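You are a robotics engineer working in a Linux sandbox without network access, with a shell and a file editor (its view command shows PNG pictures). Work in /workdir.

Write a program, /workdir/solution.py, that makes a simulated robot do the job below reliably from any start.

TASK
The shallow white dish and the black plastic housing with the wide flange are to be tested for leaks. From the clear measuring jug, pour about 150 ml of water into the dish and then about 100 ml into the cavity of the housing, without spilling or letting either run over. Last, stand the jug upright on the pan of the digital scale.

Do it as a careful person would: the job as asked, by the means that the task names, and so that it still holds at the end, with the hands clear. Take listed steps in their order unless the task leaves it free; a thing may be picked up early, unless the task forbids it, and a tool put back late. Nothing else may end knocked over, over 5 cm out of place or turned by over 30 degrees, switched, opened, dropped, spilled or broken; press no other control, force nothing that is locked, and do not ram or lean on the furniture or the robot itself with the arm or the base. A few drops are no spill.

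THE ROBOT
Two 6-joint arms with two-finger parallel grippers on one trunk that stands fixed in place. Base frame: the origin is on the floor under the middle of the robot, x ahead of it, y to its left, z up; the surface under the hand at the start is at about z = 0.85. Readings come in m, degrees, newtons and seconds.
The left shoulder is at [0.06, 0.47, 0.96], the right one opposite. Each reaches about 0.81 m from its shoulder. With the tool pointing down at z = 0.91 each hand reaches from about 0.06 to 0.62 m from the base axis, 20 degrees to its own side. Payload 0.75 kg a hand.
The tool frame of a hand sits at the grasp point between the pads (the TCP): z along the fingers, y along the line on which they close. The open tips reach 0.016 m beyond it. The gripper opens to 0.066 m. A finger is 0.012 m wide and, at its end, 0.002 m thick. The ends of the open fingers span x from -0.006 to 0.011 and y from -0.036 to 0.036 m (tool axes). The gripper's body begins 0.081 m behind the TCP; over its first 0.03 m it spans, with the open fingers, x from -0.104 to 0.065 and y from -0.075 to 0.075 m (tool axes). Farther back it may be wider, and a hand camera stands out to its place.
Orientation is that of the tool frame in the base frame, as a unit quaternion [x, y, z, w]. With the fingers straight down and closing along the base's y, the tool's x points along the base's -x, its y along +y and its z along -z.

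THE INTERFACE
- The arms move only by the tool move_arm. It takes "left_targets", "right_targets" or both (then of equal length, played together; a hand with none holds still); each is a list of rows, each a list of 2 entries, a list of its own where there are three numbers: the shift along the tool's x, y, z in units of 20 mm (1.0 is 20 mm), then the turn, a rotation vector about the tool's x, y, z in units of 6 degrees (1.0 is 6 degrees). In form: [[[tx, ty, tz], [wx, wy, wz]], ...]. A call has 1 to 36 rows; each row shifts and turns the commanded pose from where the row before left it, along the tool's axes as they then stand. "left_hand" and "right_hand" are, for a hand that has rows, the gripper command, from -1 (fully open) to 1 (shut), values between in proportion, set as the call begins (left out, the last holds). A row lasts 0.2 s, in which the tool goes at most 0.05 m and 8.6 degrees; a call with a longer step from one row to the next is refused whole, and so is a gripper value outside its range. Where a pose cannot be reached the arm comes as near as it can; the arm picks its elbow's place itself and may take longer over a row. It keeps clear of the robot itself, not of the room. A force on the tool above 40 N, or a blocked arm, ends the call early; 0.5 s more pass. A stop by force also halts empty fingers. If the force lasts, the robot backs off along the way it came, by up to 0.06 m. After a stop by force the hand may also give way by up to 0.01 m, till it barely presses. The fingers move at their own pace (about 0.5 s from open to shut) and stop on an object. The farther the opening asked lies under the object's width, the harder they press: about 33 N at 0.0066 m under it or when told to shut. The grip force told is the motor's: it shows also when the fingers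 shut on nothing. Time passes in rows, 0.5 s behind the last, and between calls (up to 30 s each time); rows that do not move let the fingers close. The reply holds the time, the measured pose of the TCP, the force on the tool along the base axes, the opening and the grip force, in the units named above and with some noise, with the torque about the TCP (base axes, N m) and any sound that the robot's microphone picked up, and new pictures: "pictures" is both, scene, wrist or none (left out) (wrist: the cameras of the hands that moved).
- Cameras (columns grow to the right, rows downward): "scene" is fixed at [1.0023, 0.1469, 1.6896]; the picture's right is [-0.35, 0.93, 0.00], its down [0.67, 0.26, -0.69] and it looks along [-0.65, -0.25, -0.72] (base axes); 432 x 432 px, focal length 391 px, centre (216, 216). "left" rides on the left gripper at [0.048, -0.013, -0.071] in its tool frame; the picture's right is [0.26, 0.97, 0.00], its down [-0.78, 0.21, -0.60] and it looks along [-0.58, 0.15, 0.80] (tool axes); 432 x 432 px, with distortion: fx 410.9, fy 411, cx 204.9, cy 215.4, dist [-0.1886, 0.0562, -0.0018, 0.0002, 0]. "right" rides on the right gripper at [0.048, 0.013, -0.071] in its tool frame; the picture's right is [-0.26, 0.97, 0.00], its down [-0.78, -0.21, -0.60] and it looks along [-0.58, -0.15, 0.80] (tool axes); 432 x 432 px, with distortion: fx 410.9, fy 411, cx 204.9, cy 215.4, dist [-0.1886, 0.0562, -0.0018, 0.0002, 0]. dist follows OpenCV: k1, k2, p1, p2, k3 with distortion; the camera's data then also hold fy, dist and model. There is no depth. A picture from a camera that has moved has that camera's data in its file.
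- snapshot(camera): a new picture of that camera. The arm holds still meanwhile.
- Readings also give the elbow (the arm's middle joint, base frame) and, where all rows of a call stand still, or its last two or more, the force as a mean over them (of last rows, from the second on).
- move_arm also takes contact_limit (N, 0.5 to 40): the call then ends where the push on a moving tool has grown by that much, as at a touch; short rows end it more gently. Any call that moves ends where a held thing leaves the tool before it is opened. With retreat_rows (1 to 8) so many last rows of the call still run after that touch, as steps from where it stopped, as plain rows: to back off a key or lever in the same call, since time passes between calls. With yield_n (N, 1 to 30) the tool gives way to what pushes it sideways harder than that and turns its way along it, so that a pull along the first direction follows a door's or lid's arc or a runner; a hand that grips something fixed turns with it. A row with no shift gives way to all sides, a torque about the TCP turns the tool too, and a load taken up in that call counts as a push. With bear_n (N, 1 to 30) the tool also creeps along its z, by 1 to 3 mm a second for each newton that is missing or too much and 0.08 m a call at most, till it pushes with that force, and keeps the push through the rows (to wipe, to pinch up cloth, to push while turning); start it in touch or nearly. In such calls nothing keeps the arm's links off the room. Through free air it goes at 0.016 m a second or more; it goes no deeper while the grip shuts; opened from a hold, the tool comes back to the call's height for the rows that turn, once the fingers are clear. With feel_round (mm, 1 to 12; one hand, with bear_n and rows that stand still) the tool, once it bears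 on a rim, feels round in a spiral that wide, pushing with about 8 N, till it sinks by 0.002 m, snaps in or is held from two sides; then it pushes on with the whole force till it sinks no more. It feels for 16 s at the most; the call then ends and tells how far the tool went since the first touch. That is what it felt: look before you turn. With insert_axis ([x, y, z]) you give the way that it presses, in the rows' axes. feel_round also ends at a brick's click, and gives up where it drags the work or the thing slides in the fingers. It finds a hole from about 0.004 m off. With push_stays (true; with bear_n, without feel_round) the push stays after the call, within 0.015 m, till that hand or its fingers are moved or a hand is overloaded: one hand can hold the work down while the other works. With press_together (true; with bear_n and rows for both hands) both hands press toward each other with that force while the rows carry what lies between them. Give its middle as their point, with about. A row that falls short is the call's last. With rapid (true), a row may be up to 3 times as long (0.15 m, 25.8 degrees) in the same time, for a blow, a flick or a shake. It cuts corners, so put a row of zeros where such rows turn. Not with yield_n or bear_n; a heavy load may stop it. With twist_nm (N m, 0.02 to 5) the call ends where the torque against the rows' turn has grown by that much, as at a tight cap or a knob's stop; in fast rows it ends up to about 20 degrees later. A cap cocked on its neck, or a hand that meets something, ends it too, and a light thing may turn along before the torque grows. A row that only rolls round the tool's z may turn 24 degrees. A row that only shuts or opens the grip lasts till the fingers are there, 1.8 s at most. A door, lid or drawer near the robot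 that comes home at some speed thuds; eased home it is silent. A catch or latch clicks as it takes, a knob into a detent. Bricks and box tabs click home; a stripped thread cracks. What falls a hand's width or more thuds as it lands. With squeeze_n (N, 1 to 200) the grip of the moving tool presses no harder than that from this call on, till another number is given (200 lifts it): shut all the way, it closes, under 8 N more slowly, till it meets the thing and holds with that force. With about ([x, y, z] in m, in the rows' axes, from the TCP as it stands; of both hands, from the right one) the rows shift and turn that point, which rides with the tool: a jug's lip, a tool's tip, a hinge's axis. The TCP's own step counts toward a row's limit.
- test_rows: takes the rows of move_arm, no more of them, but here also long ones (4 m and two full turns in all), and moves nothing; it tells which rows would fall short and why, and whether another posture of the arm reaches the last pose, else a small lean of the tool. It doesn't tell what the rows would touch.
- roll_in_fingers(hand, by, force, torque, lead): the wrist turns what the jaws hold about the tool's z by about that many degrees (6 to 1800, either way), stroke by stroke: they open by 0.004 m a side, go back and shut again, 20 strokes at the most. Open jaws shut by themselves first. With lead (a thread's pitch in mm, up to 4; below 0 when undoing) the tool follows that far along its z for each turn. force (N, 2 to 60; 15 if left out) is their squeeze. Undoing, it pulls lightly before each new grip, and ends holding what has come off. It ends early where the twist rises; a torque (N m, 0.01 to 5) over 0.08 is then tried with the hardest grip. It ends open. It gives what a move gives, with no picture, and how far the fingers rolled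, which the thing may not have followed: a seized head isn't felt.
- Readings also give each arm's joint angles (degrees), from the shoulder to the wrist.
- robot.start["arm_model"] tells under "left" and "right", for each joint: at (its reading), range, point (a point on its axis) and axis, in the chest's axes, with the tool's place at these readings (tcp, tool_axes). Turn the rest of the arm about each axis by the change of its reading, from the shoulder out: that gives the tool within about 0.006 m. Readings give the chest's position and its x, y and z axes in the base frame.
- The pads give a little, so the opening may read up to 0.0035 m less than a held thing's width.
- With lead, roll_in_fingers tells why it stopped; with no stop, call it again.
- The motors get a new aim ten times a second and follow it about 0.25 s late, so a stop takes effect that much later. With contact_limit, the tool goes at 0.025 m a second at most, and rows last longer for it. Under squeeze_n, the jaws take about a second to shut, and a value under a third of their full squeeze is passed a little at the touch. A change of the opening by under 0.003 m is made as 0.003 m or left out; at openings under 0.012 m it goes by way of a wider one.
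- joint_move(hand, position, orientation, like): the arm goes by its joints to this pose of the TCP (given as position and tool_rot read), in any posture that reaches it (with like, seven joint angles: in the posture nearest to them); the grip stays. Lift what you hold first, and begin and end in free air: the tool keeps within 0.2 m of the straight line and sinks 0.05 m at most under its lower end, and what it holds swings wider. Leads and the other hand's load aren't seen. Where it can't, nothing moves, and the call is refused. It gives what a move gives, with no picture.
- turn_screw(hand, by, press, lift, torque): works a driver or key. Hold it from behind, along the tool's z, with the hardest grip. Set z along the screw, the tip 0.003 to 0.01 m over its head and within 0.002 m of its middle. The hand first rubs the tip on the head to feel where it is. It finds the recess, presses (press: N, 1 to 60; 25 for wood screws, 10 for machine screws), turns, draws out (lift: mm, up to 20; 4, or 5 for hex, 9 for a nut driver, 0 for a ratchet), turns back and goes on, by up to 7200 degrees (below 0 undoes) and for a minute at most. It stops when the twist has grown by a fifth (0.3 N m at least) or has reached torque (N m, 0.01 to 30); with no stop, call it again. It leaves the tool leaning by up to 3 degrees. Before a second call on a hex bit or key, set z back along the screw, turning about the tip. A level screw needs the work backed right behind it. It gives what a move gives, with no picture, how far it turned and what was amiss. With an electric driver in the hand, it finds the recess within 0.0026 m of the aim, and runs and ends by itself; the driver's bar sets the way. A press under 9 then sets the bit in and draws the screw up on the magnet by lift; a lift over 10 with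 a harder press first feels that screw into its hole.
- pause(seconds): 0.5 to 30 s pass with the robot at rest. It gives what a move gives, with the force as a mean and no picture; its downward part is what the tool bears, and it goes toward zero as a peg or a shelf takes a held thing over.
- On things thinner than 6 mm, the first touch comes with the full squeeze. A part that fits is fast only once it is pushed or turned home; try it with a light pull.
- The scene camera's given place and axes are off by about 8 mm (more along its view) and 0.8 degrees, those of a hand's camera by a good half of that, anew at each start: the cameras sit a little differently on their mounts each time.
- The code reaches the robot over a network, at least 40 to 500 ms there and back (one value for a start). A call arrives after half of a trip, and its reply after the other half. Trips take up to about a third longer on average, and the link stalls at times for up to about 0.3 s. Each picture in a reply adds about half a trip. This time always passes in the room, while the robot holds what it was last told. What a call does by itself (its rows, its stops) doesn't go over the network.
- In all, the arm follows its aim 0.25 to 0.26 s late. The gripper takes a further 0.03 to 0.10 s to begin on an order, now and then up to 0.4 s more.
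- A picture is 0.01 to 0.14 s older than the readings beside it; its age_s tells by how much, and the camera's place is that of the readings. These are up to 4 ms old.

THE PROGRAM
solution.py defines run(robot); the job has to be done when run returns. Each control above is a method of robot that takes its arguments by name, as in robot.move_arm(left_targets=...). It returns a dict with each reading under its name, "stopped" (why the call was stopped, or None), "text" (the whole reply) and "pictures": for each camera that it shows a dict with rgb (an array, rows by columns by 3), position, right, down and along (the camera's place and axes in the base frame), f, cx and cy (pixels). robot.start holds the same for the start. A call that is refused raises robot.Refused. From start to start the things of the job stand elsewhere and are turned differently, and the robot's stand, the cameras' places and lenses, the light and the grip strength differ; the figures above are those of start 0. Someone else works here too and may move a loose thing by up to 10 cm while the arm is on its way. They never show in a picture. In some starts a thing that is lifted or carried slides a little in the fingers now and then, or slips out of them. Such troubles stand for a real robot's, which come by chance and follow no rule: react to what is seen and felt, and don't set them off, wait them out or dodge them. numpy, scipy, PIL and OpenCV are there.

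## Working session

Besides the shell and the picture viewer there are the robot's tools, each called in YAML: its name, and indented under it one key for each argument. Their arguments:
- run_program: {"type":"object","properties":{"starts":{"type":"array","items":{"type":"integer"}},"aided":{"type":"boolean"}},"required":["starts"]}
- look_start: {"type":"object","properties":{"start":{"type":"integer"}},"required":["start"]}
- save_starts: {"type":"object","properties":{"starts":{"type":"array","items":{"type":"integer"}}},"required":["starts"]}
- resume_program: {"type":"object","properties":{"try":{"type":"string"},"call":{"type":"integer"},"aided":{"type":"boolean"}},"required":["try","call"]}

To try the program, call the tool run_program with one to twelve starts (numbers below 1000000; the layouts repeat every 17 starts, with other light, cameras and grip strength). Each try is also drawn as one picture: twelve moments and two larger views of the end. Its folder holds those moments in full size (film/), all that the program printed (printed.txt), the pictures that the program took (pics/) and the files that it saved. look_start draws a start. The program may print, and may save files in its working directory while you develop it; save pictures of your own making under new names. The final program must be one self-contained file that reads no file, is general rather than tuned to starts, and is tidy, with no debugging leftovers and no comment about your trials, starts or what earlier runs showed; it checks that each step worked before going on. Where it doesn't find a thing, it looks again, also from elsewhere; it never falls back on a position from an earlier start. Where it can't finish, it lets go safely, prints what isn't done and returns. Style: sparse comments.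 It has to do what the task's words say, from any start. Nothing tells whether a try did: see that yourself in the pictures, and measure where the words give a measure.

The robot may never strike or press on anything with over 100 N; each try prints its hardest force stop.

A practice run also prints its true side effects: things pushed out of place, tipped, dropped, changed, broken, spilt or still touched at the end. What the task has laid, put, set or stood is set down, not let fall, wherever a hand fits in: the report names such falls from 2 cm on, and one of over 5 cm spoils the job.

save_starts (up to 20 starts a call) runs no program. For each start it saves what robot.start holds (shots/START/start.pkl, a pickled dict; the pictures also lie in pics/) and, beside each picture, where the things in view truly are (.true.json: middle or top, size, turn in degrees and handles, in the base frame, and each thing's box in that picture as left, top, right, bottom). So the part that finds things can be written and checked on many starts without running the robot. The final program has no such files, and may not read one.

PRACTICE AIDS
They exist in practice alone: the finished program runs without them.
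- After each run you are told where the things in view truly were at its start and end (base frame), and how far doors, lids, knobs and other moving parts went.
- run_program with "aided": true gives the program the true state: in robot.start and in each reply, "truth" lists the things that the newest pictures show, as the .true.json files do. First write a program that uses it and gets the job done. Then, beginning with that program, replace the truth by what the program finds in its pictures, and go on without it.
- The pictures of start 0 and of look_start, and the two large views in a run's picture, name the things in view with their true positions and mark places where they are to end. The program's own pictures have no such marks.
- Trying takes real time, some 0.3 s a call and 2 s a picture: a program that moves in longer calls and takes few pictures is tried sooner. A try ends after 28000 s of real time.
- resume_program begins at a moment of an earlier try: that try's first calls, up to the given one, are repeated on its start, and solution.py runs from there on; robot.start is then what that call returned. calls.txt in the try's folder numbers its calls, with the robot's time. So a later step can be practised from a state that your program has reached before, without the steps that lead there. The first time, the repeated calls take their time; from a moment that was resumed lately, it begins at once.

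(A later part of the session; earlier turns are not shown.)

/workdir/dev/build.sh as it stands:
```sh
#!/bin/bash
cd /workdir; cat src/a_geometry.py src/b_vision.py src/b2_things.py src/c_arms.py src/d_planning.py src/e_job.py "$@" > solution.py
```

```bash
cd /workdir && sh dev/build.sh; for f in runs/039_*/dbg.txt; do echo == $f; grep -v "water V" $f | sed 's/array//g' | cut -c1-220; done
```

```text
== runs/039_start209/dbg.txt
  0   0.0    search scene jug q [0.75, 0.4] off [-115.6 -239.3  -18.1] rot [  0.4  -0.3 -80.9]
  0   0.0 survey [('jug', ([23.3,  9.3])), ('scale', ([22.9,  6.4])), ('dish', ([19.5,  7.8])), ('housing', ([19.6,  5. ]))]
  3   8.6    search right jug q [0.75, 0.73] off [-16.7 -23.3  -5.8] rot [ 1.5 -0.3 -3.6]
  3   8.6 sight_jug (True, ([10.4, -7. ]), 'z 845.0')
  4   8.6    search scene jug q [0.78, 0.19] off [ -2.8  11.8 -18.2] rot [0.5 0.1 3.7]
  4   8.6 scene_drift [13.9 16.5  0. ]
  6  15.1    search scene jug q [0.7, 0.23] off [ -3.5  11.6 -19. ] rot [0.4 0.1 3.7]
  6  15.1 scene_drift [13.9 16.5  0. ]
  8  19.9 seen_by_hand ('scale', ([5.8, 4.7]))
 11  24.9 seen_by_hand ('dish', ([2.8, 1.8]))
 12  24.9 drift_by_hand (([16.9,  3.9, -0. ]), [('jug', ([10.4, -7. ])), ('scale', ([6. , 2.5])), ('dish', ([2.6, 3.9])), ('housing', ([2.7, 1.1]))])
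 12  24.9 pick ('right', -35, 24)  jug [10.4 -7. ] scale [6.  2.5] dish [2.6 3.9] housing [2.7 1.1]
 14  30.4    search right jug q [0.97, 0.97] off [-18.8  12.4  -2.9] rot [-0.5 -2.1 -0.5]
 14  30.4 sight_jug (True, ([-2.6,  3.3]), 'z 845.0')
 15  30.4    search scene jug q [0.37, 0.26] off [26.7  7.1 -1.2] rot [ 0.1 -0.  -0.6]
 15  30.4 scene_drift None
 18  38.7    search scene jug q [0.54, 0.18] off [ 11.6   1.6 -16.3] rot [ 0.3 -0.2  3.9]
 18  38.7 scene_drift None
 19  38.7    search right jug q [0.56] off [-1.4 -7.7 -6.3] rot [-0.5 -2.8 -0.4]
 22  48.1 pick ('right', 35, 24) read tilt 3.5 w 0.0048 | true tilt 7 rot [-3.7  2.8  2.2] liperr [ 3.3 -0.6 13.3] footerr [-4.2  5.6 10.5] scale [6.  2.5] dish [2.6 3.9] housing [2.7 1.1]
== runs/039_start211/dbg.txt
  0   0.0    search scene jug q [0.97, 0.2] off [  19.2 -195.5   -1.5] rot [ -0.1  -0.1 -73.1]
  0   0.0 survey [('jug', ([ 4.6, -5.1])), ('scale', ([ 3.3, -3.9])), ('dish', ([ 2.5, -2.9])), ('housing', ([-0.3, -1.5]))]
  3  10.2    search right jug q [0.79, 0.55] off [7.7 2.5 7.3] rot [-1.5 -3.8  3.7]
  3  10.2 sight_jug (True, ([13.2, -2.7]), 'z 845.0')
  4  10.2    search scene jug q [0.97, 0.16] off [-8.6 -3.3 -1.7] rot [-0.1 -0.1 -0.2]
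  4  10.2 scene_drift [-8.6 -2.   0. ]
  7  17.1    search scene jug q [0.83, 0.21] off [-8.6 -3.4 -1.9] rot [ 0.1 -0.1 -0.1]
  7  17.1 scene_drift [-8.6 -1.9 -0. ]
  9  21.8 seen_by_hand ('scale', ([-1.4,  8.9]))
 12  25.6 seen_by_hand ('dish', ([-1.8,  8.4]))
 13  25.6 drift_by_hand (([  4.6, -11.9,   0. ]), [('jug', ([13.2, -2.7])), ('scale', ([-1.2,  8.1])), ('dish', ([-2.1,  9.1])), ('housing', ([-4.9, 10.5]))])
 13  25.6 pick ('right', -57, 35)  jug [13.2 -2.7] scale [-1.2  8.1] dish [-2.1  9.1] housing [-4.9 10.5]
 15  29.9    search right jug q [0.78, 0.51] off [-0.9 -0.3 12.7] rot [-1.6 -3.9  3.3]
 15  29.9 sight_jug (True, ([12.8,  1.8]), 'z 851.6')
 16  29.9    search scene jug q [0.97, 0.29] off [-8.2 -7.8 -1.8] rot [-0.1 -0.1 -3.5]
 16  29.9 scene_drift [-8.2 -6.5  0. ]
 19  36.5    search scene jug q [0.85, 0.23] off [-8.2 -7.8 -1.8] rot [ 0.  -0.1 -3.4]
 19  36.5 scene_drift [-8.2 -6.4  0. ]
 20  36.5    search right jug q [0.42] off [ -5.  -11.9  -5.9] rot [-0.1 -0.9  0. ]
 24  46.1 pick ('right', -57, 35) read tilt 4.0 w 0.0092 | true tilt 2 rot [ 1.8  1.2 -3.4] liperr [-5.3  2.7  6.4] footerr [-6.   5.7  4.8] scale [-1.2  8.1] dish [-2.1  9.1] housing [-4.9 10.5]
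== runs/039_start212/dbg.txt
  0   0.0    search scene jug q [0.9, 0.29] off [ -88.1 -445.7  -21.1] rot [   0.3    0.7 -101.8]
  0   0.0 survey [('jug', ([-14.9,  30.3])), ('scale', ([-14.2,  24.4])), ('dish', ([-18.9,  27.3])), ('housing', ([-12.7,  18.7]))]
  2   8.5    search right jug q [0.8, 0.8] off [ 14.3 -33.   -1.4] rot [0.4 0.7 0.1]
  2   8.5 sight_jug (True, ([-1.5, -3.8]), 'z 849.4')
  3   8.5    search scene jug q [0.89, 0.13] off [ -9.8  10.4 -21.3] rot [-0.4  0.5  0. ]
  3   8.5 scene_drift [-13.5  36.2   0. ]
  6  15.8    search scene jug q [0.87, 0.23] off [ -9.8  10.8 -20.8] rot [-0.3  0.6 -0.3]
  6  15.8 scene_drift [-13.5  36.2   0. ]
  8  22.0 seen_by_hand ('scale', ([ 4.2, -1.1]))
 11  26.7 seen_by_hand ('dish', ([-6. , -4.8]))
 12  26.7 drift_by_hand (([-15.6,  28.8,   0. ]), [('jug', ([-1.5, -3.8])), ('scale', ([ 1.4, -4.3])), ('dish', ([-3.2, -1.4])), ('housing', ([  2.9, -10.1]))])
 12  26.7 pick ('right', 35, 12)  jug [-1.5 -3.8] scale [ 1.4 -4.3] dish [-3.2 -1.4] housing [  2.9 -10.1]
 14  32.1    search right jug q [0.93, 0.93] off [ 0.9  1.5 -0.8] rot [0.4 0.3 0.4]
 14  32.1 sight_jug (True, ([-1.6, -3.1]), 'z 849.1')
 15  32.1    search scene jug q [0.89, 0.29] off [ -9.7   9.6 -21.2] rot [-0.3  0.6 -0.4]
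 15  32.1 scene_drift [-13.4  35.4   0. ]
 18  38.9    search scene jug q [0.87, 0.19] off [ -9.7   9.3 -21.5] rot [-0.4  0.6 -0.8]
 18  38.9 scene_drift [-13.4  35.4   0. ]
 19  38.9    search right jug q [0.51] off [0.9 0.6 0.9] rot [ 0.3 -0.8  0. ]
 23  49.5 pick ('right', 35, 12) read tilt 1.7 w 0.0026 | true tilt 2 rot [-0.3  0.1  0.8] liperr [0.1 0.3 1.7] footerr [0.4 0.6 1.5] scale [ 1.4 -4.3] dish [-3.2 -1.4] housing [  2.9 -10.1]
== runs/039_start216/dbg.txt
  0   0.0    search scene jug q [0.99, 0.23] off [  -9.8 -209.6   -2.9] rot [   0.8   -0.1 -147.7]
  0   0.0 survey [('jug', ([35.5, -2.5])), ('scale', ([42.3,  0.3])), ('dish', ([40.9, -0.9])), ('housing', ([41.3, -0.2]))]
  3  10.0    search right jug q [0.91, 0.91] off [-34.3  -0.5   8.2] rot [ 1.3 -1.8  1.5]
  3  10.0 sight_jug (True, ([12.2, -1.5]), 'z 854.4')
  4  10.0    search scene jug q [0.73, 0.08] off [17.6 -4.  -7.7] rot [0.1 0.3 0.3]
  4  10.0 scene_drift [22.3 -1.5  0. ]
  7  17.0    search scene jug q [0.85, 0.23] off [20.4 -1.9 -2.7] rot [ 0.2  0.4 -0.2]
  7  17.0 scene_drift [22. -1.  0.]
  9  22.2 seen_by_hand ('scale', ([-1.9, -2.4]))
 12  26.7 seen_by_hand ('dish', ([-8.2, -1. ]))
 13  26.7 drift_by_hand (([46.5,  1.4, -0. ]), [('jug', ([12.2, -1.5])), ('scale', ([-4.3, -1.1])), ('dish', ([-5.6, -2.3])), ('housing', ([-5.2, -1.6]))])
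 13  26.7 pick ('right', -35, 24)  jug [12.2 -1.5] scale [-4.3 -1.1] dish [-5.6 -2.3] housing [-5.2 -1.6]
 15  31.8    search right jug q [0.93, 0.93] off [-11.   -1.6   3.1] rot [ 1.7 -2.   0.1]
 15  31.8 sight_jug (True, ([ 5. , -0.8]), 'z 855.0')
 16  31.8    search scene jug q [0.79, 0.18] off [26.7 -3.2 -4.3] rot [ 0.2  0.4 -0.1]
 16  31.8 scene_drift [29.3 -1.8  0. ]
 19  38.5    search scene jug q [0.79, 0.2] off [27.7 -2.6 -2.6] rot [0.2 0.4 0.4]
 19  38.5 scene_drift [29.3 -1.7  0. ]
 20  38.5    search right jug q [0.51] off [-3.9  1.3  2.2] rot [ 0.2 -1.3  0. ]
 24  49.1 pick ('right', -35, 24) read tilt 3.1 w 0.0031 | true tilt 2 rot [-1.1  1.7 -0.6] liperr [-2.5 -2.5  0.3] footerr [-1.1  2.7 -1.9] scale [-4.3 -1.1] dish [-5.6 -2.3] housing [-5.2 -1.6]
== runs/039_start219/dbg.txt
  0   0.0    search scene jug q [0.94, 0.28] off [ -84.  -218.6  -18.3] rot [   0.3    0.5 -155.8]
  0   0.0 survey [('jug', ([-2.2,  6.2])), ('scale', ([-5.8,  0.4])), ('dish', ([-8.8,  5.2])), ('housing', ([-14.3,  -3.9]))]
  2   8.5    search right jug q [0.89, 0.89] off [ -0.2 -12.3  -8.1] rot [ 2.9 -0.3  1.3]
  2   8.5 sight_jug (True, ([-3.3, -0.1]), 'z 845.0')
  3   8.5    search scene jug q [0.94, 0.24] off [ -8.5  -4.7 -18.5] rot [-0.3  0.3 -1.4]
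  3   8.5 scene_drift [2.6 7.2 0. ]
  6  14.5    search scene jug q [0.82, 0.18] off [ -8.4  -4.6 -18.4] rot [-0.3  0.3 -1.5]
  6  14.5 scene_drift [2.7 7.3 0. ]
  9  24.4 seen_by_hand ('scale', ([-5.4,  1.3]))
 13  32.7 seen_by_hand ('dish', ([2.7, 6.5]))
 14  32.7 drift_by_hand (([-5.9, -1.1,  0. ]), [('jug', ([-3.3, -0.1])), ('scale', ([0.1, 1.5])), ('dish', ([-2.8,  6.3])), ('housing', ([-8.3, -2.8]))])
 14  32.7 pick ('right', 57, 35)  jug [-3.3 -0.1] scale [0.1 1.5] dish [-2.8  6.3] housing [-8.3 -2.8]
 16  36.7    search right jug q [0.91, 0.9] off [ 0.4 -6.1 -3.1] rot [ 2.8 -0.3 -0. ]
 16  36.7 sight_jug (True, ([-4. , -2.4]), 'z 845.0')
 17  36.7    search scene jug q [0.92, 0.26] off [ -7.9  -2.5 -18.6] rot [-0.3  0.3 -1.7]
 17  36.7 scene_drift [3.2 9.5 0. ]
 20  42.5    search scene jug q [0.84, 0.15] off [ -7.7  -2.2 -18.1] rot [-0.3  0.3 -1.7]
 20  42.5 scene_drift [3.2 9.4 0. ]
 21  42.5    search right jug q [0.59] off [-8.1  2.2 -4.9] rot [ 0.7 -0.4 -0. ]
 25  51.4 pick ('right', 57, 35) read tilt 4.7 w 0.0080 | true tilt 4 rot [  2.6   2.2 -10.4] liperr [ 12.5 -12.1  15.2] footerr [15.3 -4.3 12. ] scale [0.1 1.5] dish [-2.8  6.3] housing [-8.3 -2.8]
== runs/039_start223/dbg.txt
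  0   0.0    search scene jug q [0.51, 0.33] off [ -86.5 -409.2    8.1] rot [ 0.1  0.3 44.8]
  1   0.0    search scene jug q [0.53, 0.34] off [ -86.1 -409.2    8.5] rot [ 0.1  0.3 47.3]
  3   7.7    search right jug q [0.99, 0.98] off [36.6 12.1 -3.7] rot [ 2.8 -0.7 46.7]
  3   7.7 seen_by_hand ('jug', ([-5. ,  2.4]))
  3   7.7 find ('jug', ([-5. ,  2.4]))
  3   7.7 survey [('scale', ([-42.2,   3.8])), ('dish', ([-42.1,   2. ])), ('housing', ([-36.5,   5.6])), ('jug', ([-5. ,  2.4]))]
  5  14.8    search right jug q [0.93, 0.92] off [-1.7 -1.9 -5.4] rot [ 1.4 -2.  -0.6]
  5  14.8 sight_jug (True, ([-6.5, -0.9]), 'z 848.0')
  6  14.8    search scene jug q [0.5, 0.24] off [-24.7   3.3  10.8] rot [0.2 0.3 3.9]
  6  14.8 scene_drift None
  8  20.3    search scene jug q [0.46, 0.18] off [-26.    2.9   9.6] rot [0.2 0.3 4.2]
  8  20.3 scene_drift None
 10  24.6 seen_by_hand ('scale', ([ 3.9, -3.1]))
 13  28.4 seen_by_hand ('dish', ([5.7, 0.1]))
 14  28.4 drift_by_hand (([-47. ,   4.4,   0. ]), [('scale', ([ 4.8, -0.7])), ('dish', ([ 4.9, -2.5])), ('housing', ([10.5,  1.2])), ('jug', ([-6.5, -0.9]))])
 14  28.4 pick ('right', 35, 12)  scale [ 4.8 -0.7] dish [ 4.9 -2.5] housing [10.5  1.2] jug [-6.5 -0.9]
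 16  32.1    search right jug q [0.88, 0.85] off [-0.1  1.  -0.6] rot [ 1.5 -2.  -0.2]
 16  32.1 sight_jug (True, ([-6.8, -2. ]), 'z 847.9')
 17  32.1    search scene jug q [0.5, 0.11] off [-24.8   4.2  10.4] rot [0.2 0.3 4.1]
 17  32.1 scene_drift None
 20  37.9    search scene jug q [0.45, 0.26] off [-27.2   3.5   8.2] rot [0.2 0.2 2.3]
 20  37.9 scene_drift None
 21  37.9    search right jug q [0.49] off [ 0.9  4.4 -4.5] rot [ 0.5 -1.7  0.3]
 25  46.9 pick ('right', 35, 12) read tilt 2.9 w 0.0030 | true tilt 7 rot [-1.6  4.9  1.6] liperr [10.   0.9 15.3] footerr [ 2.6 -9.8 10.2] scale [ 4.8 -0.7] dish [ 4.9 -2.5] housing [10.5  1.2]
 28  56.9    down 5.9 of 9.2 foot 868.1 [0.866, 1.018]
 29  58.2    down 8.3 of 9.0 foot 859.8 [0.858, 1.01]
 30  59.4    down 7.2 of 7.0 foot 852.6 [0.851, 1.003]
 31  60.7    down 7.1 of 7.0 foot 845.5 [0.844, 0.996]
 32  61.9    down 7.2 of 7.0 foot 838.3 [0.836, 0.989]
 33  63.1    down 6.1 of 7.0 foot 832.4 [0.83, 0.983]
 34  64.4    down 2.8 of 7.0 foot 830.1 [0.83, 0.979]
 34  64.4 lower foot -2.9 read tilt 1.1 w 0.0030 | true tilt 1 rot [-0.6  0.3  2.2] liperr [-1.6 -7.6  2.5] footerr [-0.6 -6.5  2.1]
 36  68.3 release [0.3 6.7]
 38  76.2    search right jug q [0.66, 0.66] off [-11.7  -5.6  -2.8] rot [-2.   1.4  1.3]
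 38  76.2 sight_jug (True, ([-6.3,  2. ]), 'z 832.3')
 39  76.2    search scene jug q [0.59, 0.24] off [-35.2   4.5   2.9] rot [ -0.1  -0.1 -20. ]
 39  76.2 scene_drift [-39.6   5.1   0. ]
 42  82.2    search scene jug q [0.58, 0.24] off [-34.9   4.5   3. ] rot [-0.1 -0.1  1.5]
 42  82.2 scene_drift [-39.5   5.1   0. ]
 43  82.2    search right jug q [0.32] off [-0.1 -2.4 -7.1] rot [-0.1 -0.2  0. ]
 47  91.6 pick ('right', -35, 12) read tilt 3.3 w 0.0030 | true tilt 2 rot [-0.6  1.7  3.1] liperr [ 2.5 -2.5  8.1] footerr [3.9 2.2 5.7] scale [ 4.8 -0.7] dish [ 4.9 -2.5] housing [10.5  1.2]
```

```bash
cd /workdir && sh dev/build.sh && cp solution.py /tmp/final_040.py && diff /tmp/final_038.py solution.py; awk 'length>120' solution.py | wc -l; grep -c "dbg\|truth" solution.py
```

```text
461a462,466
> 
>     def fitted(pose):
>         return refine(view, kind.contours, pose, pose, *((3.0, 0.03) if free else (0.5, 0.01)),
>                       tolerance=kind.tolerance)
> 
467,469c472,475
<         fits = [refine(view, kind.contours, pose, pose, *((3.0, 0.03) if free else (0.5, 0.01)),
<                        tolerance=kind.tolerance) for pose in poses[peaks(scores, toward(near[:, 3]), 4, 0.15)]]
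<         found.append(max(fits, key=lambda fit: fit.quality))
---
>         best = max(map(fitted, poses[peaks(scores, toward(near[:, 3]), 4, 0.15)]), key=lambda fit: fit.quality)
>         if kind is SCALE:
>             best = max(best, fitted(best.pose @ frame(rot_z(180))), key=lambda fit: fit.quality)
>         found.append(best)
954c960
<         self.drift = np.zeros(3)
---
>         self.drift, self.drift_sought = np.zeros(3), False
1229a1236,1237
>             if before is None and after is None and not self.drift_sought:
>                 return self.drift_by_hand()
1240,1241c1248
<                 self.places = {kind: shifted(pose, self.drift - drift) for kind, pose in self.places.items()}
<                 self.drift = drift
---
>                 self.take_drift(drift)
1263a1271,1285
> 
>     def drift_by_hand(self):
>         """Where the jug is hidden from the scene camera, compare its view of other things with a hand's."""
>         drifts = []
>         for kind in (SCALE, DISH):
>             place = self.seen_by_hand(kind, self.places[kind][:3, 3])
>             if place is not None:
>                 drifts += [self.drift + (pose - place)[:3, 3]
>                            for pose, quality in self.seen_from_above(kind, place, (0.06, 0.06))[:1] if quality > 0.5]
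>         self.take_drift(np.mean(drifts or [self.drift], 0))
> 
>     def take_drift(self, drift):
>         for kind in self.places.keys() - {JUG}:
>             self.places[kind] = shifted(self.places[kind], self.drift - drift)
>         self.drift, self.drift_sought = drift, True
0
0
```

run_program:
  starts: [224,225,226,227,228,229,230,231,232,233,234,240]

```text
start 224: the program ran to its end; ended at 307 s after 204 calls; force stops 0; side effects: none; picture: runs/040_start224/film.png
truly, at the start (base frame, m): measuring jug middle [0.356, -0.384, 0.922], turned -155.0 degrees; weighing dish middle [0.553, -0.141, 0.861], turned -81.0 degrees; plastic housing middle [0.41, 0.171, 0.9], turned -22.0 degrees; digital scale pan top [0.325, -0.13, 0.868], turned 0.0 degrees; digital scale tare button middle [0.38, -0.234, 0.869], slid to -0.0 (shut 0.0, open 0.002); digital scale middle [0.325, -0.148, 0.859], turned 0.0 degrees; round part middle [0.349, 0.691, 0.884], turned -150.0 degrees; round part middle [0.516, 0.691, 0.884], turned -160.0 degrees; infeed tray middle [0.43, 0.773, 0.862], turned -90.0 degrees
truly, at the end (base frame, m): measuring jug middle [0.357, -0.136, 0.94], turned 28.0 degrees; weighing dish middle [0.553, -0.141, 0.861], turned -81.0 degrees; plastic housing middle [0.41, 0.171, 0.9], turned -22.0 degrees; digital scale tare button middle [0.38, -0.234, 0.869], slid to -0.0 (shut 0.0, open 0.002); round part middle [0.349, 0.691, 0.884], turned -150.0 degrees; digital scale middle [0.325, -0.148, 0.859], turned 0.0 degrees; round part middle [0.516, 0.691, 0.884], turned -160.0 degrees
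truly, parts that move: digital scale tare button slides from 0 (shut) to 2 (open) mm: -0 at the start, -0 to -0 on the way, -0 at the end; last chain link turns from -4 (shut) to 46 (open) degrees: -0 at the start, -0 to -0 on the way, -0 at the end; twelfth chain link turns from -4 (shut) to 46 (open) degrees: -0 at the start, -0 to -0 on the way, -0 at the end; eleventh chain link turns from -4 (shut) to 46 (open) degrees: -0 at the start, -0 to -0 on the way, -0 at the end; first chain link turns from -4 (shut) to 46 (open) degrees: 1.5 at the start, 1.5 to 1.5 on the way, 1.5 at the end; tenth chain link turns from -4 (shut) to 46 (open) degrees: 0 at the start, 0 to 0 on the way, 0 at the end; second chain link turns from -4 (shut) to 46 (open) degrees: -1.7 at the start, -1.7 to -1.7 on the way, -1.7 at the end; swing clamp turns from 0 (shut) to 90 (open) degrees: 0 at the start, 0 to 0 on the way, 0 at the end
dish: 153 ml
housing: 103 ml
Done.

start 225: the program ran to its end; ended at 330 s after 208 calls; force stops 0; side effects: none; picture: runs/040_start225/film.png
truly, at the start (base frame, m): measuring jug middle [0.356, -0.437, 0.922], turned -60.0 degrees; weighing dish middle [0.598, -0.196, 0.861], turned -49.0 degrees; plastic housing middle [0.432, 0.207, 0.9], turned 178.0 degrees; digital scale pan top [0.325, -0.122, 0.868], turned 0.0 degrees; digital scale middle [0.325, -0.14, 0.859], turned 0.0 degrees; digital scale tare button middle [0.38, -0.226, 0.869], slid to -0.0 (shut 0.0, open 0.002); round part middle [0.349, 0.691, 0.884], turned -150.0 degrees; round part middle [0.515, 0.691, 0.884], turned -160.0 degrees; infeed tray middle [0.43, 0.773, 0.862], turned -90.0 degrees
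truly, at the end (base frame, m): measuring jug middle [0.336, -0.118, 0.94], turned 28.0 degrees; weighing dish middle [0.598, -0.196, 0.861], turned -49.0 degrees; plastic housing middle [0.432, 0.207, 0.9], turned 178.0 degrees; digital scale tare button middle [0.38, -0.226, 0.869], slid to -0.0 (shut 0.0, open 0.002); round part middle [0.349, 0.691, 0.884], turned -150.0 degrees; digital scale middle [0.325, -0.14, 0.859], turned 0.0 degrees
truly, parts that move: digital scale tare button slides from 0 (shut) to 2 (open) mm: -0 at the start, -0 to -0 on the way, -0 at the end; last chain link turns from -4 (shut) to 46 (open) degrees: -0 at the start, -0 to -0 on the way, -0 at the end; twelfth chain link turns from -4 (shut) to 46 (open) degrees: -0 at the start, -0 to -0 on the way, -0 at the end; ninth chain link turns from -4 (shut) to 46 (open) degrees: 0 at the start, 0 to 0 on the way, 0 at the end; first chain link turns from -4 (shut) to 46 (open) degrees: 1.5 at the start, 1.5 to 1.5 on the way, 1.5 at the end; second chain link turns from -4 (shut) to 46 (open) degrees: -1.7 at the start, -1.7 to -1.7 on the way, -1.7 at the end; eleventh chain link turns from -4 (shut) to 46 (open) degrees: -0 at the start, -0 to -0 on the way, -0 at the end; tenth chain link turns from -4 (shut) to 46 (open) degrees: 0 at the start, 0 to 0 on the way, 0 at the end
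dish: 159 ml
housing: 96 ml
Done.

start 226: the program ran to its end; ended at 288 s after 193 calls; force stops 0; side effects: none; picture: runs/040_start226/film.png
truly, at the start (base frame, m): measuring jug middle [0.364, -0.319, 0.922], turned -81.0 degrees; weighing dish middle [0.57, -0.125, 0.861], turned -18.0 degrees; plastic housing middle [0.37, 0.298, 0.9], turned -46.0 degrees; digital scale pan top [0.325, -0.029, 0.868], turned 0.0 degrees; digital scale tare button middle [0.38, -0.133, 0.869], slid to -0.0 (shut 0.0, open 0.002); digital scale middle [0.325, -0.047, 0.859], turned 0.0 degrees
truly, at the end (base frame, m): measuring jug middle [0.333, -0.026, 0.94], turned 84.0 degrees; weighing dish middle [0.57, -0.125, 0.861], turned -18.0 degrees; plastic housing middle [0.37, 0.298, 0.9], turned -46.0 degrees; digital scale pan top [0.325, -0.029, 0.868], turned 0.0 degrees; round part middle [0.349, 0.691, 0.884], turned -150.0 degrees; digital scale tare button middle [0.38, -0.133, 0.869], slid to -0.0 (shut 0.0, open 0.002); round part middle [0.516, 0.691, 0.884], turned -160.0 degrees
truly, parts that move: digital scale tare button slides from 0 (shut) to 2 (open) mm: -0 at the start, -0 to -0 on the way, -0 at the end; twelfth chain link turns from -4 (shut) to 46 (open) degrees: -0 at the start, -0 to -0 on the way, -0 at the end; first chain link turns from -4 (shut) to 46 (open) degrees: 1.5 at the start, 1.5 to 1.5 on the way, 1.5 at the end; last chain link turns from -4 (shut) to 46 (open) degrees: -0 at the start, -0 to -0 on the way, -0 at the end; eleventh chain link turns from -4 (shut) to 46 (open) degrees: -0 at the start, -0 to -0 on the way, -0 at the end; tenth chain link turns from -4 (shut) to 46 (open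) degrees: 0 at the start, 0 to 0 on the way, 0 at the end; ninth chain link turns from -4 (shut) to 46 (open) degrees: 0 at the start, 0 to 0 on the way, 0 at the end; second chain link turns from -4 (shut) to 46 (open) degrees: -1.7 at the start, -1.7 to -1.7 on the way, -1.7 at the end
dish: 145 ml
housing: 98 ml
Done.

start 227: the program ran to its end; ended at 469 s after 310 calls; force stops 0; side effects: none; picture: runs/040_start227/film.png
truly, at the start (base frame, m): measuring jug middle [0.382, -0.427, 0.922], turned -87.0 degrees; weighing dish middle [0.563, -0.099, 0.861], turned 170.0 degrees; plastic housing middle [0.355, 0.13, 0.9], turned -85.0 degrees; digital scale pan top [0.325, -0.093, 0.868], turned 0.0 degrees; digital scale tare button middle [0.38, -0.197, 0.869], slid to -0.0 (shut 0.0, open 0.002); digital scale middle [0.325, -0.111, 0.859], turned 0.0 degrees
truly, at the end (base frame, m): measuring jug middle [0.342, -0.084, 0.94], turned -2.0 degrees; weighing dish middle [0.563, -0.099, 0.861], turned 170.0 degrees; plastic housing middle [0.355, 0.13, 0.9], turned -85.0 degrees; digital scale tare button middle [0.38, -0.197, 0.869], slid to -0.0 (shut 0.0, open 0.002); digital scale middle [0.325, -0.111, 0.859], turned 0.0 degrees
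truly, parts that move: digital scale tare button slides from 0 (shut) to 2 (open) mm: -0 at the start, -0 to -0 on the way, -0 at the end; gauge button slides from 0 (shut) to 4 (open) mm: -0 at the start, -0 to -0 on the way, -0 at the end; left stake button slides from 0 (shut) to 4 (open) mm: -0 at the start, -0 to -0 on the way, -0 at the end; read button slides from 0 (shut) to 4 (open) mm: -0 at the start, -0 to -0 on the way, -0 at the end; clamp switch turns from 0 (shut) to 60 (open) degrees: 0 at the start, 0 to 0 on the way, 0 at the end; count button slides from 0 (shut) to 4 (open) mm: -0 at the start, -0 to -0 on the way, -0 at the end; twelfth chain link turns from -4 (shut) to 46 (open) degrees: -0 at the start, -0 to -0 on the way, -0 at the end; last chain link turns from -4 (shut) to 46 (open) degrees: -0 at the start, -0 to -0 on the way, -0 at the end
again: the right arm was stopped (stopped in row 10 (right hand): the held thing left the tool; the commanded pose is now the measured one)
dish: 153 ml
housing: 104 ml
Done.

start 228: the program ran to its end; ended at 432 s after 274 calls; force stops 0; side effects: none; picture: runs/040_start228/film.png
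truly, at the start (base frame, m): measuring jug middle [0.504, -0.264, 0.922], turned -73.0 degrees; weighing dish middle [0.561, -0.034, 0.861], turned -90.0 degrees; plastic housing middle [0.504, 0.206, 0.9], turned 0.0 degrees; digital scale pan top [0.375, -0.021, 0.868], turned 0.0 degrees; digital scale middle [0.375, -0.039, 0.859], turned 0.0 degrees; digital scale tare button middle [0.43, -0.125, 0.869], slid to -0.0 (shut 0.0, open 0.002); gauge button middle [0.59, -0.755, 0.915], slid to -0.0 (shut 0.0, open 0.004); read button middle [0.59, -0.805, 0.915], slid to -0.0 (shut 0.0, open 0.004); count button middle [0.59, -0.855, 0.915], slid to -0.0 (shut 0.0, open 0.004)
truly, at the end (base frame, m): measuring jug middle [0.384, -0.024, 0.94], turned -36.0 degrees; weighing dish middle [0.561, -0.034, 0.861], turned -90.0 degrees; plastic housing middle [0.504, 0.206, 0.9], turned 0.0 degrees; digital scale pan top [0.375, -0.021, 0.868], turned 0.0 degrees
truly, parts that move: digital scale tare button slides from 0 (shut) to 2 (open) mm: -0 at the start, -0 to -0 on the way, -0 at the end; gauge button slides from 0 (shut) to 4 (open) mm: -0 at the start, -0 to -0 on the way, -0 at the end; read button slides from 0 (shut) to 4 (open) mm: -0 at the start, -0 to -0 on the way, -0 at the end; count button slides from 0 (shut) to 4 (open) mm: -0 at the start, -0 to -0 on the way, -0 at the end; last chain link turns from -4 (shut) to 46 (open) degrees: -0 at the start, -0 to -0 on the way, -0 at the end; twelfth chain link turns from -4 (shut) to 46 (open) degrees: -0 at the start, -0 to -0 on the way, -0 at the end; eleventh chain link turns from -4 (shut) to 46 (open) degrees: -0 at the start, -0 to -0 on the way, -0 at the end; tenth chain link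 turns from -4 (shut) to 46 (open) degrees: 0 at the start, 0 to 0 on the way, 0 at the end
dish: 147 ml
housing: 102 ml
Done.

start 229: the program ran to its end; ended at 413 s after 208 calls; force stops 0; side effects: none; picture: runs/040_start229/film.png
truly, at the start (base frame, m): measuring jug middle [0.405, -0.527, 0.922], turned -102.0 degrees; weighing dish middle [0.567, -0.241, 0.861], turned 148.0 degrees; plastic housing middle [0.37, 0.179, 0.9], turned -98.0 degrees; digital scale pan top [0.325, -0.187, 0.868], turned 0.0 degrees; digital scale tare button middle [0.38, -0.291, 0.869], slid to -0.0 (shut 0.0, open 0.002); digital scale middle [0.325, -0.205, 0.859], turned 0.0 degrees; round part middle [0.349, 0.641, 0.884], turned -150.0 degrees; round part middle [0.516, 0.641, 0.884], turned -160.0 degrees; infeed tray middle [0.43, 0.723, 0.862], turned -90.0 degrees; round part middle [0.349, 0.808, 0.884], turned -135.0 degrees
truly, at the end (base frame, m): measuring jug middle [0.337, -0.172, 0.94], turned 42.0 degrees; weighing dish middle [0.567, -0.241, 0.861], turned 148.0 degrees; plastic housing middle [0.37, 0.179, 0.9], turned -98.0 degrees; digital scale pan top [0.325, -0.187, 0.868], turned 0.0 degrees; round part middle [0.349, 0.641, 0.884], turned -150.0 degrees; digital scale middle [0.325, -0.205, 0.859], turned 0.0 degrees
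truly, parts that move: digital scale tare button slides from 0 (shut) to 2 (open) mm: -0 at the start, -0 to -0 on the way, -0 at the end; gauge button slides from 0 (shut) to 4 (open) mm: -0 at the start, -0 to -0 on the way, -0 at the end; read button slides from 0 (shut) to 4 (open) mm: -0 at the start, -0 to -0 on the way, -0 at the end; last chain link turns from -4 (shut) to 46 (open) degrees: -0 at the start, -0 to -0 on the way, -0 at the end; twelfth chain link turns from -4 (shut) to 46 (open) degrees: -0 at the start, -0 to -0 on the way, -0 at the end; count button slides from 0 (shut) to 4 (open) mm: -0 at the start, -0 to -0 on the way, -0 at the end; first chain link turns from -4 (shut) to 46 (open) degrees: 1.5 at the start, 1.5 to 1.5 on the way, 1.5 at the end; second chain link turns from -4 (shut) to 46 (open) degrees: -1.7 at the start, -1.7 to -1.7 on the way, -1.7 at the end
dish: 148 ml
housing: 104 ml
Done.

start 230: the program ran to its end; ended at 8 s after 2 calls; force stops 0; side effects: none; picture: runs/040_start230/film.png
truly, at the start (base frame, m): measuring jug middle [0.387, -0.292, 0.922], turned 6.0 degrees; weighing dish middle [0.596, -0.081, 0.861], turned -100.0 degrees; plastic housing middle [0.346, 0.32, 0.9], turned -118.0 degrees; digital scale pan top [0.325, -0.048, 0.868], turned 0.0 degrees; digital scale tare button middle [0.38, -0.152, 0.869], slid to -0.0 (shut 0.0, open 0.002); digital scale middle [0.325, -0.066, 0.859], turned 0.0 degrees
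truly, at the end (base frame, m): measuring jug middle [0.387, -0.292, 0.922], turned 6.0 degrees; weighing dish middle [0.596, -0.081, 0.861], turned -100.0 degrees; plastic housing middle [0.346, 0.32, 0.9], turned -118.0 degrees; digital scale pan top [0.325, -0.048, 0.868], turned 0.0 degrees; digital scale tare button middle [0.38, -0.152, 0.869], slid to -0.0 (shut 0.0, open 0.002); round part middle [0.349, 0.741, 0.884], turned -150.0 degrees; gauge button middle [0.54, -0.705, 0.915], slid to -0.0 (shut 0.0, open 0.004)
truly, parts that move: digital scale tare button slides from 0 (shut) to 2 (open) mm: -0 at the start, -0 to -0 on the way, -0 at the end; gauge button slides from 0 (shut) to 4 (open) mm: -0 at the start, -0 to -0 on the way, -0 at the end
Not done (the jug is out of reach): pouring into the dish, pouring into the housing, standing the jug on the scale

start 231: the program ran to its end; ended at 393 s after 240 calls; force stops 0; side effects: none; picture: runs/040_start231/film.png
truly, at the start (base frame, m): measuring jug middle [0.376, -0.451, 0.922], turned -44.0 degrees; weighing dish middle [0.62, -0.129, 0.861], turned -49.0 degrees; plastic housing middle [0.362, 0.223, 0.9], turned 168.0 degrees; digital scale pan top [0.325, -0.13, 0.868], turned 0.0 degrees; digital scale tare button middle [0.38, -0.234, 0.869], slid to -0.0 (shut 0.0, open 0.002); digital scale middle [0.325, -0.148, 0.859], turned 0.0 degrees
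truly, at the end (base frame, m): measuring jug middle [0.328, -0.118, 0.94], turned 28.0 degrees; weighing dish middle [0.62, -0.129, 0.861], turned -49.0 degrees; plastic housing middle [0.362, 0.223, 0.9], turned 168.0 degrees; digital scale pan top [0.325, -0.13, 0.868], turned 0.0 degrees; digital scale tare button middle [0.38, -0.234, 0.869], slid to -0.0 (shut 0.0, open 0.002); round part middle [0.349, 0.691, 0.884], turned -150.0 degrees; digital scale middle [0.325, -0.148, 0.859], turned 0.0 degrees; round part middle [0.516, 0.691, 0.884], turned -160.0 degrees
truly, parts that move: digital scale tare button slides from 0 (shut) to 2 (open) mm: -0 at the start, -0 to -0 on the way, -0 at the end; gauge button slides from 0 (shut) to 4 (open) mm: -0 at the start, -0 to -0 on the way, -0 at the end; left stake button slides from 0 (shut) to 4 (open) mm: -0 at the start, -0 to -0 on the way, -0 at the end; read button slides from 0 (shut) to 4 (open) mm: -0 at the start, -0 to -0 on the way, -0 at the end; clamp switch turns from 0 (shut) to 60 (open) degrees: 0 at the start, 0 to 0 on the way, 0 at the end; last chain link turns from -4 (shut) to 46 (open) degrees: -0 at the start, -0 to -0 on the way, -0 at the end; twelfth chain link turns from -4 (shut) to 46 (open) degrees: -0 at the start, -0 to -0 on the way, -0 at the end; count button slides from 0 (shut) to 4 (open) mm: -0 at the start, -0 to -0 on the way, -0 at the end
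dish: 154 ml
housing: 100 ml
Done.

start 232: the program ran to its end; ended at 629 s after 321 calls; force stops 0; side effects: none; picture: runs/040_start232/film.png
truly, at the start (base frame, m): measuring jug middle [0.417, -0.421, 0.922], turned -114.0 degrees; weighing dish middle [0.562, -0.151, 0.861], turned 89.0 degrees; plastic housing middle [0.458, 0.076, 0.9], turned -175.0 degrees; digital scale pan top [0.325, -0.13, 0.868], turned 0.0 degrees; digital scale tare button middle [0.38, -0.234, 0.869], slid to -0.0 (shut 0.0, open 0.002); round part middle [0.349, 0.641, 0.884], turned -150.0 degrees; digital scale middle [0.325, -0.148, 0.859], turned 0.0 degrees; round part middle [0.516, 0.641, 0.884], turned -160.0 degrees; infeed tray middle [0.43, 0.723, 0.862], turned -90.0 degrees; round part middle [0.349, 0.808, 0.884], turned -135.0 degrees
truly, at the end (base frame, m): measuring jug middle [0.339, -0.155, 0.94], turned 32.0 degrees; weighing dish middle [0.562, -0.151, 0.861], turned 89.0 degrees; plastic housing middle [0.458, 0.076, 0.9], turned -175.0 degrees; digital scale pan top [0.325, -0.13, 0.868], turned 0.0 degrees; digital scale tare button middle [0.38, -0.234, 0.869], slid to -0.0 (shut 0.0, open 0.002); round part middle [0.349, 0.641, 0.884], turned -150.0 degrees; digital scale middle [0.325, -0.148, 0.859], turned 0.0 degrees; round part middle [0.516, 0.641, 0.884], turned -160.0 degrees; infeed tray middle [0.43, 0.723, 0.862], turned -90.0 degrees
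truly, parts that move: digital scale tare button slides from 0 (shut) to 2 (open) mm: -0 at the start, -0 to -0 on the way, -0 at the end; gauge button slides from 0 (shut) to 4 (open) mm: -0 at the start, -0 to -0 on the way, -0 at the end; left stake button slides from 0 (shut) to 4 (open) mm: -0 at the start, -0 to -0 on the way, -0 at the end; last chain link turns from -4 (shut) to 46 (open) degrees: -0 at the start, -0 to -0 on the way, -0 at the end; twelfth chain link turns from -4 (shut) to 46 (open) degrees: -0 at the start, -0 to -0 on the way, -0 at the end; read button slides from 0 (shut) to 4 (open) mm: -0 at the start, -0 to -0 on the way, -0 at the end; eleventh chain link turns from -4 (shut) to 46 (open) degrees: -0 at the start, -0 to -0 on the way, -0 at the end; tenth chain link turns from -4 (shut) to 46 (open) degrees: 0 at the start, 0 to 0 on the way, 0 at the end
dish: 151 ml
housing: 92 ml
Done.

start 233: the program ran to its end; ended at 267 s after 177 calls; force stops 0; side effects: none; picture: runs/040_start233/film.png
truly, at the start (base frame, m): measuring jug middle [0.43, -0.274, 0.922], turned -148.0 degrees; weighing dish middle [0.511, -0.027, 0.861], turned -90.0 degrees; plastic housing middle [0.397, 0.226, 0.9], turned 156.0 degrees; digital scale pan top [0.325, -0.014, 0.868], turned 0.0 degrees; digital scale middle [0.325, -0.032, 0.859], turned 0.0 degrees; digital scale tare button middle [0.38, -0.118, 0.869], slid to -0.0 (shut 0.0, open 0.002)
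truly, at the end (base frame, m): measuring jug middle [0.329, -0.011, 0.94], turned 77.0 degrees; weighing dish middle [0.511, -0.027, 0.861], turned -90.0 degrees; plastic housing middle [0.397, 0.226, 0.9], turned 156.0 degrees; digital scale pan top [0.325, -0.014, 0.868], turned 0.0 degrees; digital scale tare button middle [0.38, -0.118, 0.869], slid to -0.0 (shut 0.0, open 0.002)
truly, parts that move: digital scale tare button slides from 0 (shut) to 2 (open) mm: -0 at the start, -0 to -0 on the way, -0 at the end; first chain link turns from -4 (shut) to 46 (open) degrees: 1.5 at the start, 1.5 to 1.5 on the way, 1.5 at the end; eleventh chain link turns from -4 (shut) to 46 (open) degrees: -0 at the start, -0 to -0 on the way, -0 at the end; twelfth chain link turns from -4 (shut) to 46 (open) degrees: -0 at the start, -0 to -0 on the way, -0 at the end; second chain link turns from -4 (shut) to 46 (open) degrees: -1.7 at the start, -1.7 to -1.7 on the way, -1.7 at the end; tenth chain link turns from -4 (shut) to 46 (open) degrees: 0 at the start, 0 to 0 on the way, 0 at the end; last chain link turns from -4 (shut) to 46 (open) degrees: -0 at the start, -0 to -0 on the way, -0 at the end; ninth chain link turns from -4 (shut) to 46 (open) degrees: 0 at the start, 0 to 0 on the way, 0 at the end
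dish: 145 ml
housing: 103 ml
Done.

start 234: the program ran to its end; ended at 347 s after 185 calls; force stops 0; side effects: none; picture: runs/040_start234/film.png
truly, at the start (base frame, m): measuring jug middle [0.33, -0.34, 0.922], turned -100.0 degrees; weighing dish middle [0.534, -0.063, 0.861], turned -176.0 degrees; plastic housing middle [0.322, 0.255, 0.9], turned 144.0 degrees; digital scale pan top [0.325, -0.012, 0.868], turned 0.0 degrees; digital scale middle [0.325, -0.03, 0.859], turned 0.0 degrees; digital scale tare button middle [0.38, -0.116, 0.869], slid to -0.0 (shut 0.0, open 0.002)
truly, at the end (base frame, m): measuring jug middle [0.336, -0.016, 0.94], turned 66.0 degrees; weighing dish middle [0.534, -0.063, 0.861], turned -176.0 degrees; plastic housing middle [0.322, 0.255, 0.9], turned 144.0 degrees; digital scale pan top [0.325, -0.012, 0.868], turned 0.0 degrees; round part middle [0.349, 0.741, 0.884], turned -150.0 degrees; digital scale tare button middle [0.38, -0.116, 0.869], slid to -0.0 (shut 0.0, open 0.002)
truly, parts that move: digital scale tare button slides from 0 (shut) to 2 (open) mm: -0 at the start, -0 to -0 on the way, -0 at the end; gauge button slides from 0 (shut) to 4 (open) mm: -0 at the start, -0 to -0 on the way, -0 at the end; last chain link turns from -4 (shut) to 46 (open) degrees: -0 at the start, -0 to -0 on the way, -0 at the end; twelfth chain link turns from -4 (shut) to 46 (open) degrees: -0 at the start, -0 to -0 on the way, -0 at the end; eleventh chain link turns from -4 (shut) to 46 (open) degrees: -0 at the start, -0 to -0 on the way, -0 at the end; tenth chain link turns from -4 (shut) to 46 (open) degrees: 0 at the start, 0 to 0 on the way, 0 at the end; ninth chain link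 turns from -4 (shut) to 46 (open) degrees: 0 at the start, 0 to 0 on the way, 0 at the end; eighth chain link turns from -4 (shut) to 46 (open) degrees: 0 at the start, 0 to 0 on the way, 0 at the end
dish: 157 ml
housing: 109 ml
Done.

start 240: the program ran to its end; ended at 456 s after 241 calls; force stops 0; side effects: jug is still touched; picture: runs/040_start240/film.png
truly, at the start (base frame, m): measuring jug middle [0.443, -0.46, 0.922], turned 47.0 degrees; weighing dish middle [0.549, -0.12, 0.861], turned -96.0 degrees; plastic housing middle [0.4, 0.102, 0.9], turned 15.0 degrees; digital scale pan top [0.325, -0.107, 0.868], turned 0.0 degrees; digital scale tare button middle [0.38, -0.211, 0.869], slid to -0.0 (shut 0.0, open 0.002); digital scale middle [0.325, -0.125, 0.859], turned 0.0 degrees
truly, at the end (base frame, m): measuring jug middle [0.122, -0.015, 0.905], turned -59.0 degrees; weighing dish middle [0.549, -0.12, 0.861], turned -96.0 degrees; plastic housing middle [0.4, 0.102, 0.9], turned 15.0 degrees; digital scale pan top [0.325, -0.107, 0.868], turned 0.0 degrees; digital scale middle [0.325, -0.125, 0.859], turned 0.0 degrees; digital scale tare button middle [0.38, -0.211, 0.869], slid to -0.0 (shut 0.0, open 0.002)
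truly, parts that move: digital scale tare button slides from 0 (shut) to 2 (open) mm: -0 at the start, -0 to -0 on the way, -0 at the end; left stake button slides from 0 (shut) to 4 (open) mm: -0 at the start, -0 to -0 on the way, -0 at the end; clamp switch turns from 0 (shut) to 60 (open) degrees: 0 at the start, 0 to 0 on the way, 0 at the end; last chain link turns from -4 (shut) to 46 (open) degrees: -0 at the start, -0 to -0 on the way, -0 at the end; twelfth chain link turns from -4 (shut) to 46 (open) degrees: -0 at the start, -0 to -0 on the way, -0 at the end; ninth chain link turns from -4 (shut) to 46 (open) degrees: 0 at the start, 0 to 0 on the way, 0 at the end
again: the water level could not be read
again: the water level could not be read
again: the water level could not be read
again: the water level could not be read
again: the water level could not be read
again: the water level could not be read
again: the water level could not be read
again: the water level could not be read
again: the water level could not be read
again: the water level could not be read
again: the water level could not be read
again: the water level could not be read
while letting go: no free way for the left arm
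Not done (too many attempts): pouring into the dish, pouring into the housing, standing the jug on the scale
```

```bash
cd /workdir; ls runs | tail -15; wc -l src/*.py solution.py; cat runs/040_start230/printed.txt; cat runs/040_start240/printed.txt; cat runs/040_start240/calls.txt | head -80
```

```text
039_start216
039_start219
039_start223
040_start224
040_start225
040_start226
040_start227
040_start228
040_start229
040_start230
040_start231
040_start232
040_start233
040_start234
040_start240
   112 src/a_geometry.py
   244 src/b2_things.py
   217 src/b_vision.py
   110 src/c_arms.py
   226 src/d_planning.py
   760 src/e_job.py
  1669 solution.py
  3338 total
Not done (the jug is out of reach): pouring into the dish, pouring into the housing, standing the jug on the scale
again: the water level could not be read
again: the water level could not be read
again: the water level could not be read
again: the water level could not be read
again: the water level could not be read
again: the water level could not be read
again: the water level could not be read
again: the water level could not be read
again: the water level could not be read
again: the water level could not be read
again: the water level could not be read
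again: the water level could not be read
while letting go: no free way for the left arm
Not done (too many attempts): pouring into the dish, pouring into the housing, standing the jug on the scale
1 6.7 s move_arm
2 7.1 s snapshot
3 9.2 s snapshot
4 13.0 s move_arm
5 13.4 s snapshot
6 17.0 s move_arm
7 18.3 s move_arm
8 20.4 s move_arm
9 23.0 s move_arm
10 29.0 s move_arm
11 30.3 s move_arm
12 32.2 s move_arm
13 34.8 s move_arm
14 35.2 s snapshot
15 38.4 s move_arm
16 40.0 s move_arm
17 42.9 s move_arm
18 44.4 s move_arm
19 45.9 s move_arm
20 47.4 s move_arm
21 48.9 s move_arm
22 50.4 s move_arm
23 51.9 s move_arm
24 54.0 s move_arm
25 56.3 s move_arm
26 56.6 s snapshot
27 59.4 s move_arm
28 59.8 s snapshot
29 62.1 s snapshot
30 65.2 s move_arm
31 66.7 s move_arm
32 67.1 s snapshot
33 68.5 s snapshot
34 70.9 s move_arm
35 71.3 s snapshot
36 73.6 s snapshot
37 76.7 s move_arm
38 78.2 s move_arm
39 78.6 s snapshot
40 82.2 s move_arm
41 83.7 s move_arm
42 85.7 s move_arm
43 88.4 s move_arm
44 91.4 s move_arm
45 93.1 s move_arm
46 95.0 s move_arm
47 97.6 s move_arm
48 98.0 s snapshot
49 101.2 s move_arm
50 102.5 s move_arm
51 105.1 s move_arm
52 106.4 s move_arm
53 107.9 s move_arm
54 109.4 s move_arm
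55 110.8 s move_arm
56 112.3 s move_arm
57 113.8 s move_arm
58 115.3 s move_arm
59 117.4 s move_arm
60 119.7 s move_arm
61 120.1 s snapshot
62 122.8 s move_arm
63 123.2 s snapshot
64 125.2 s snapshot
65 128.4 s move_arm
66 129.9 s move_arm
67 130.3 s snapshot
68 131.7 s snapshot
69 134.5 s move_arm
70 136.2 s move_arm
71 138.2 s move_arm
72 140.9 s move_arm
73 143.8 s move_arm
74 145.5 s move_arm
75 148.5 s move_arm
76 149.8 s move_arm
77 151.3 s move_arm
78 152.8 s move_arm
79 154.2 s move_arm
80 155.8 s move_arm
```

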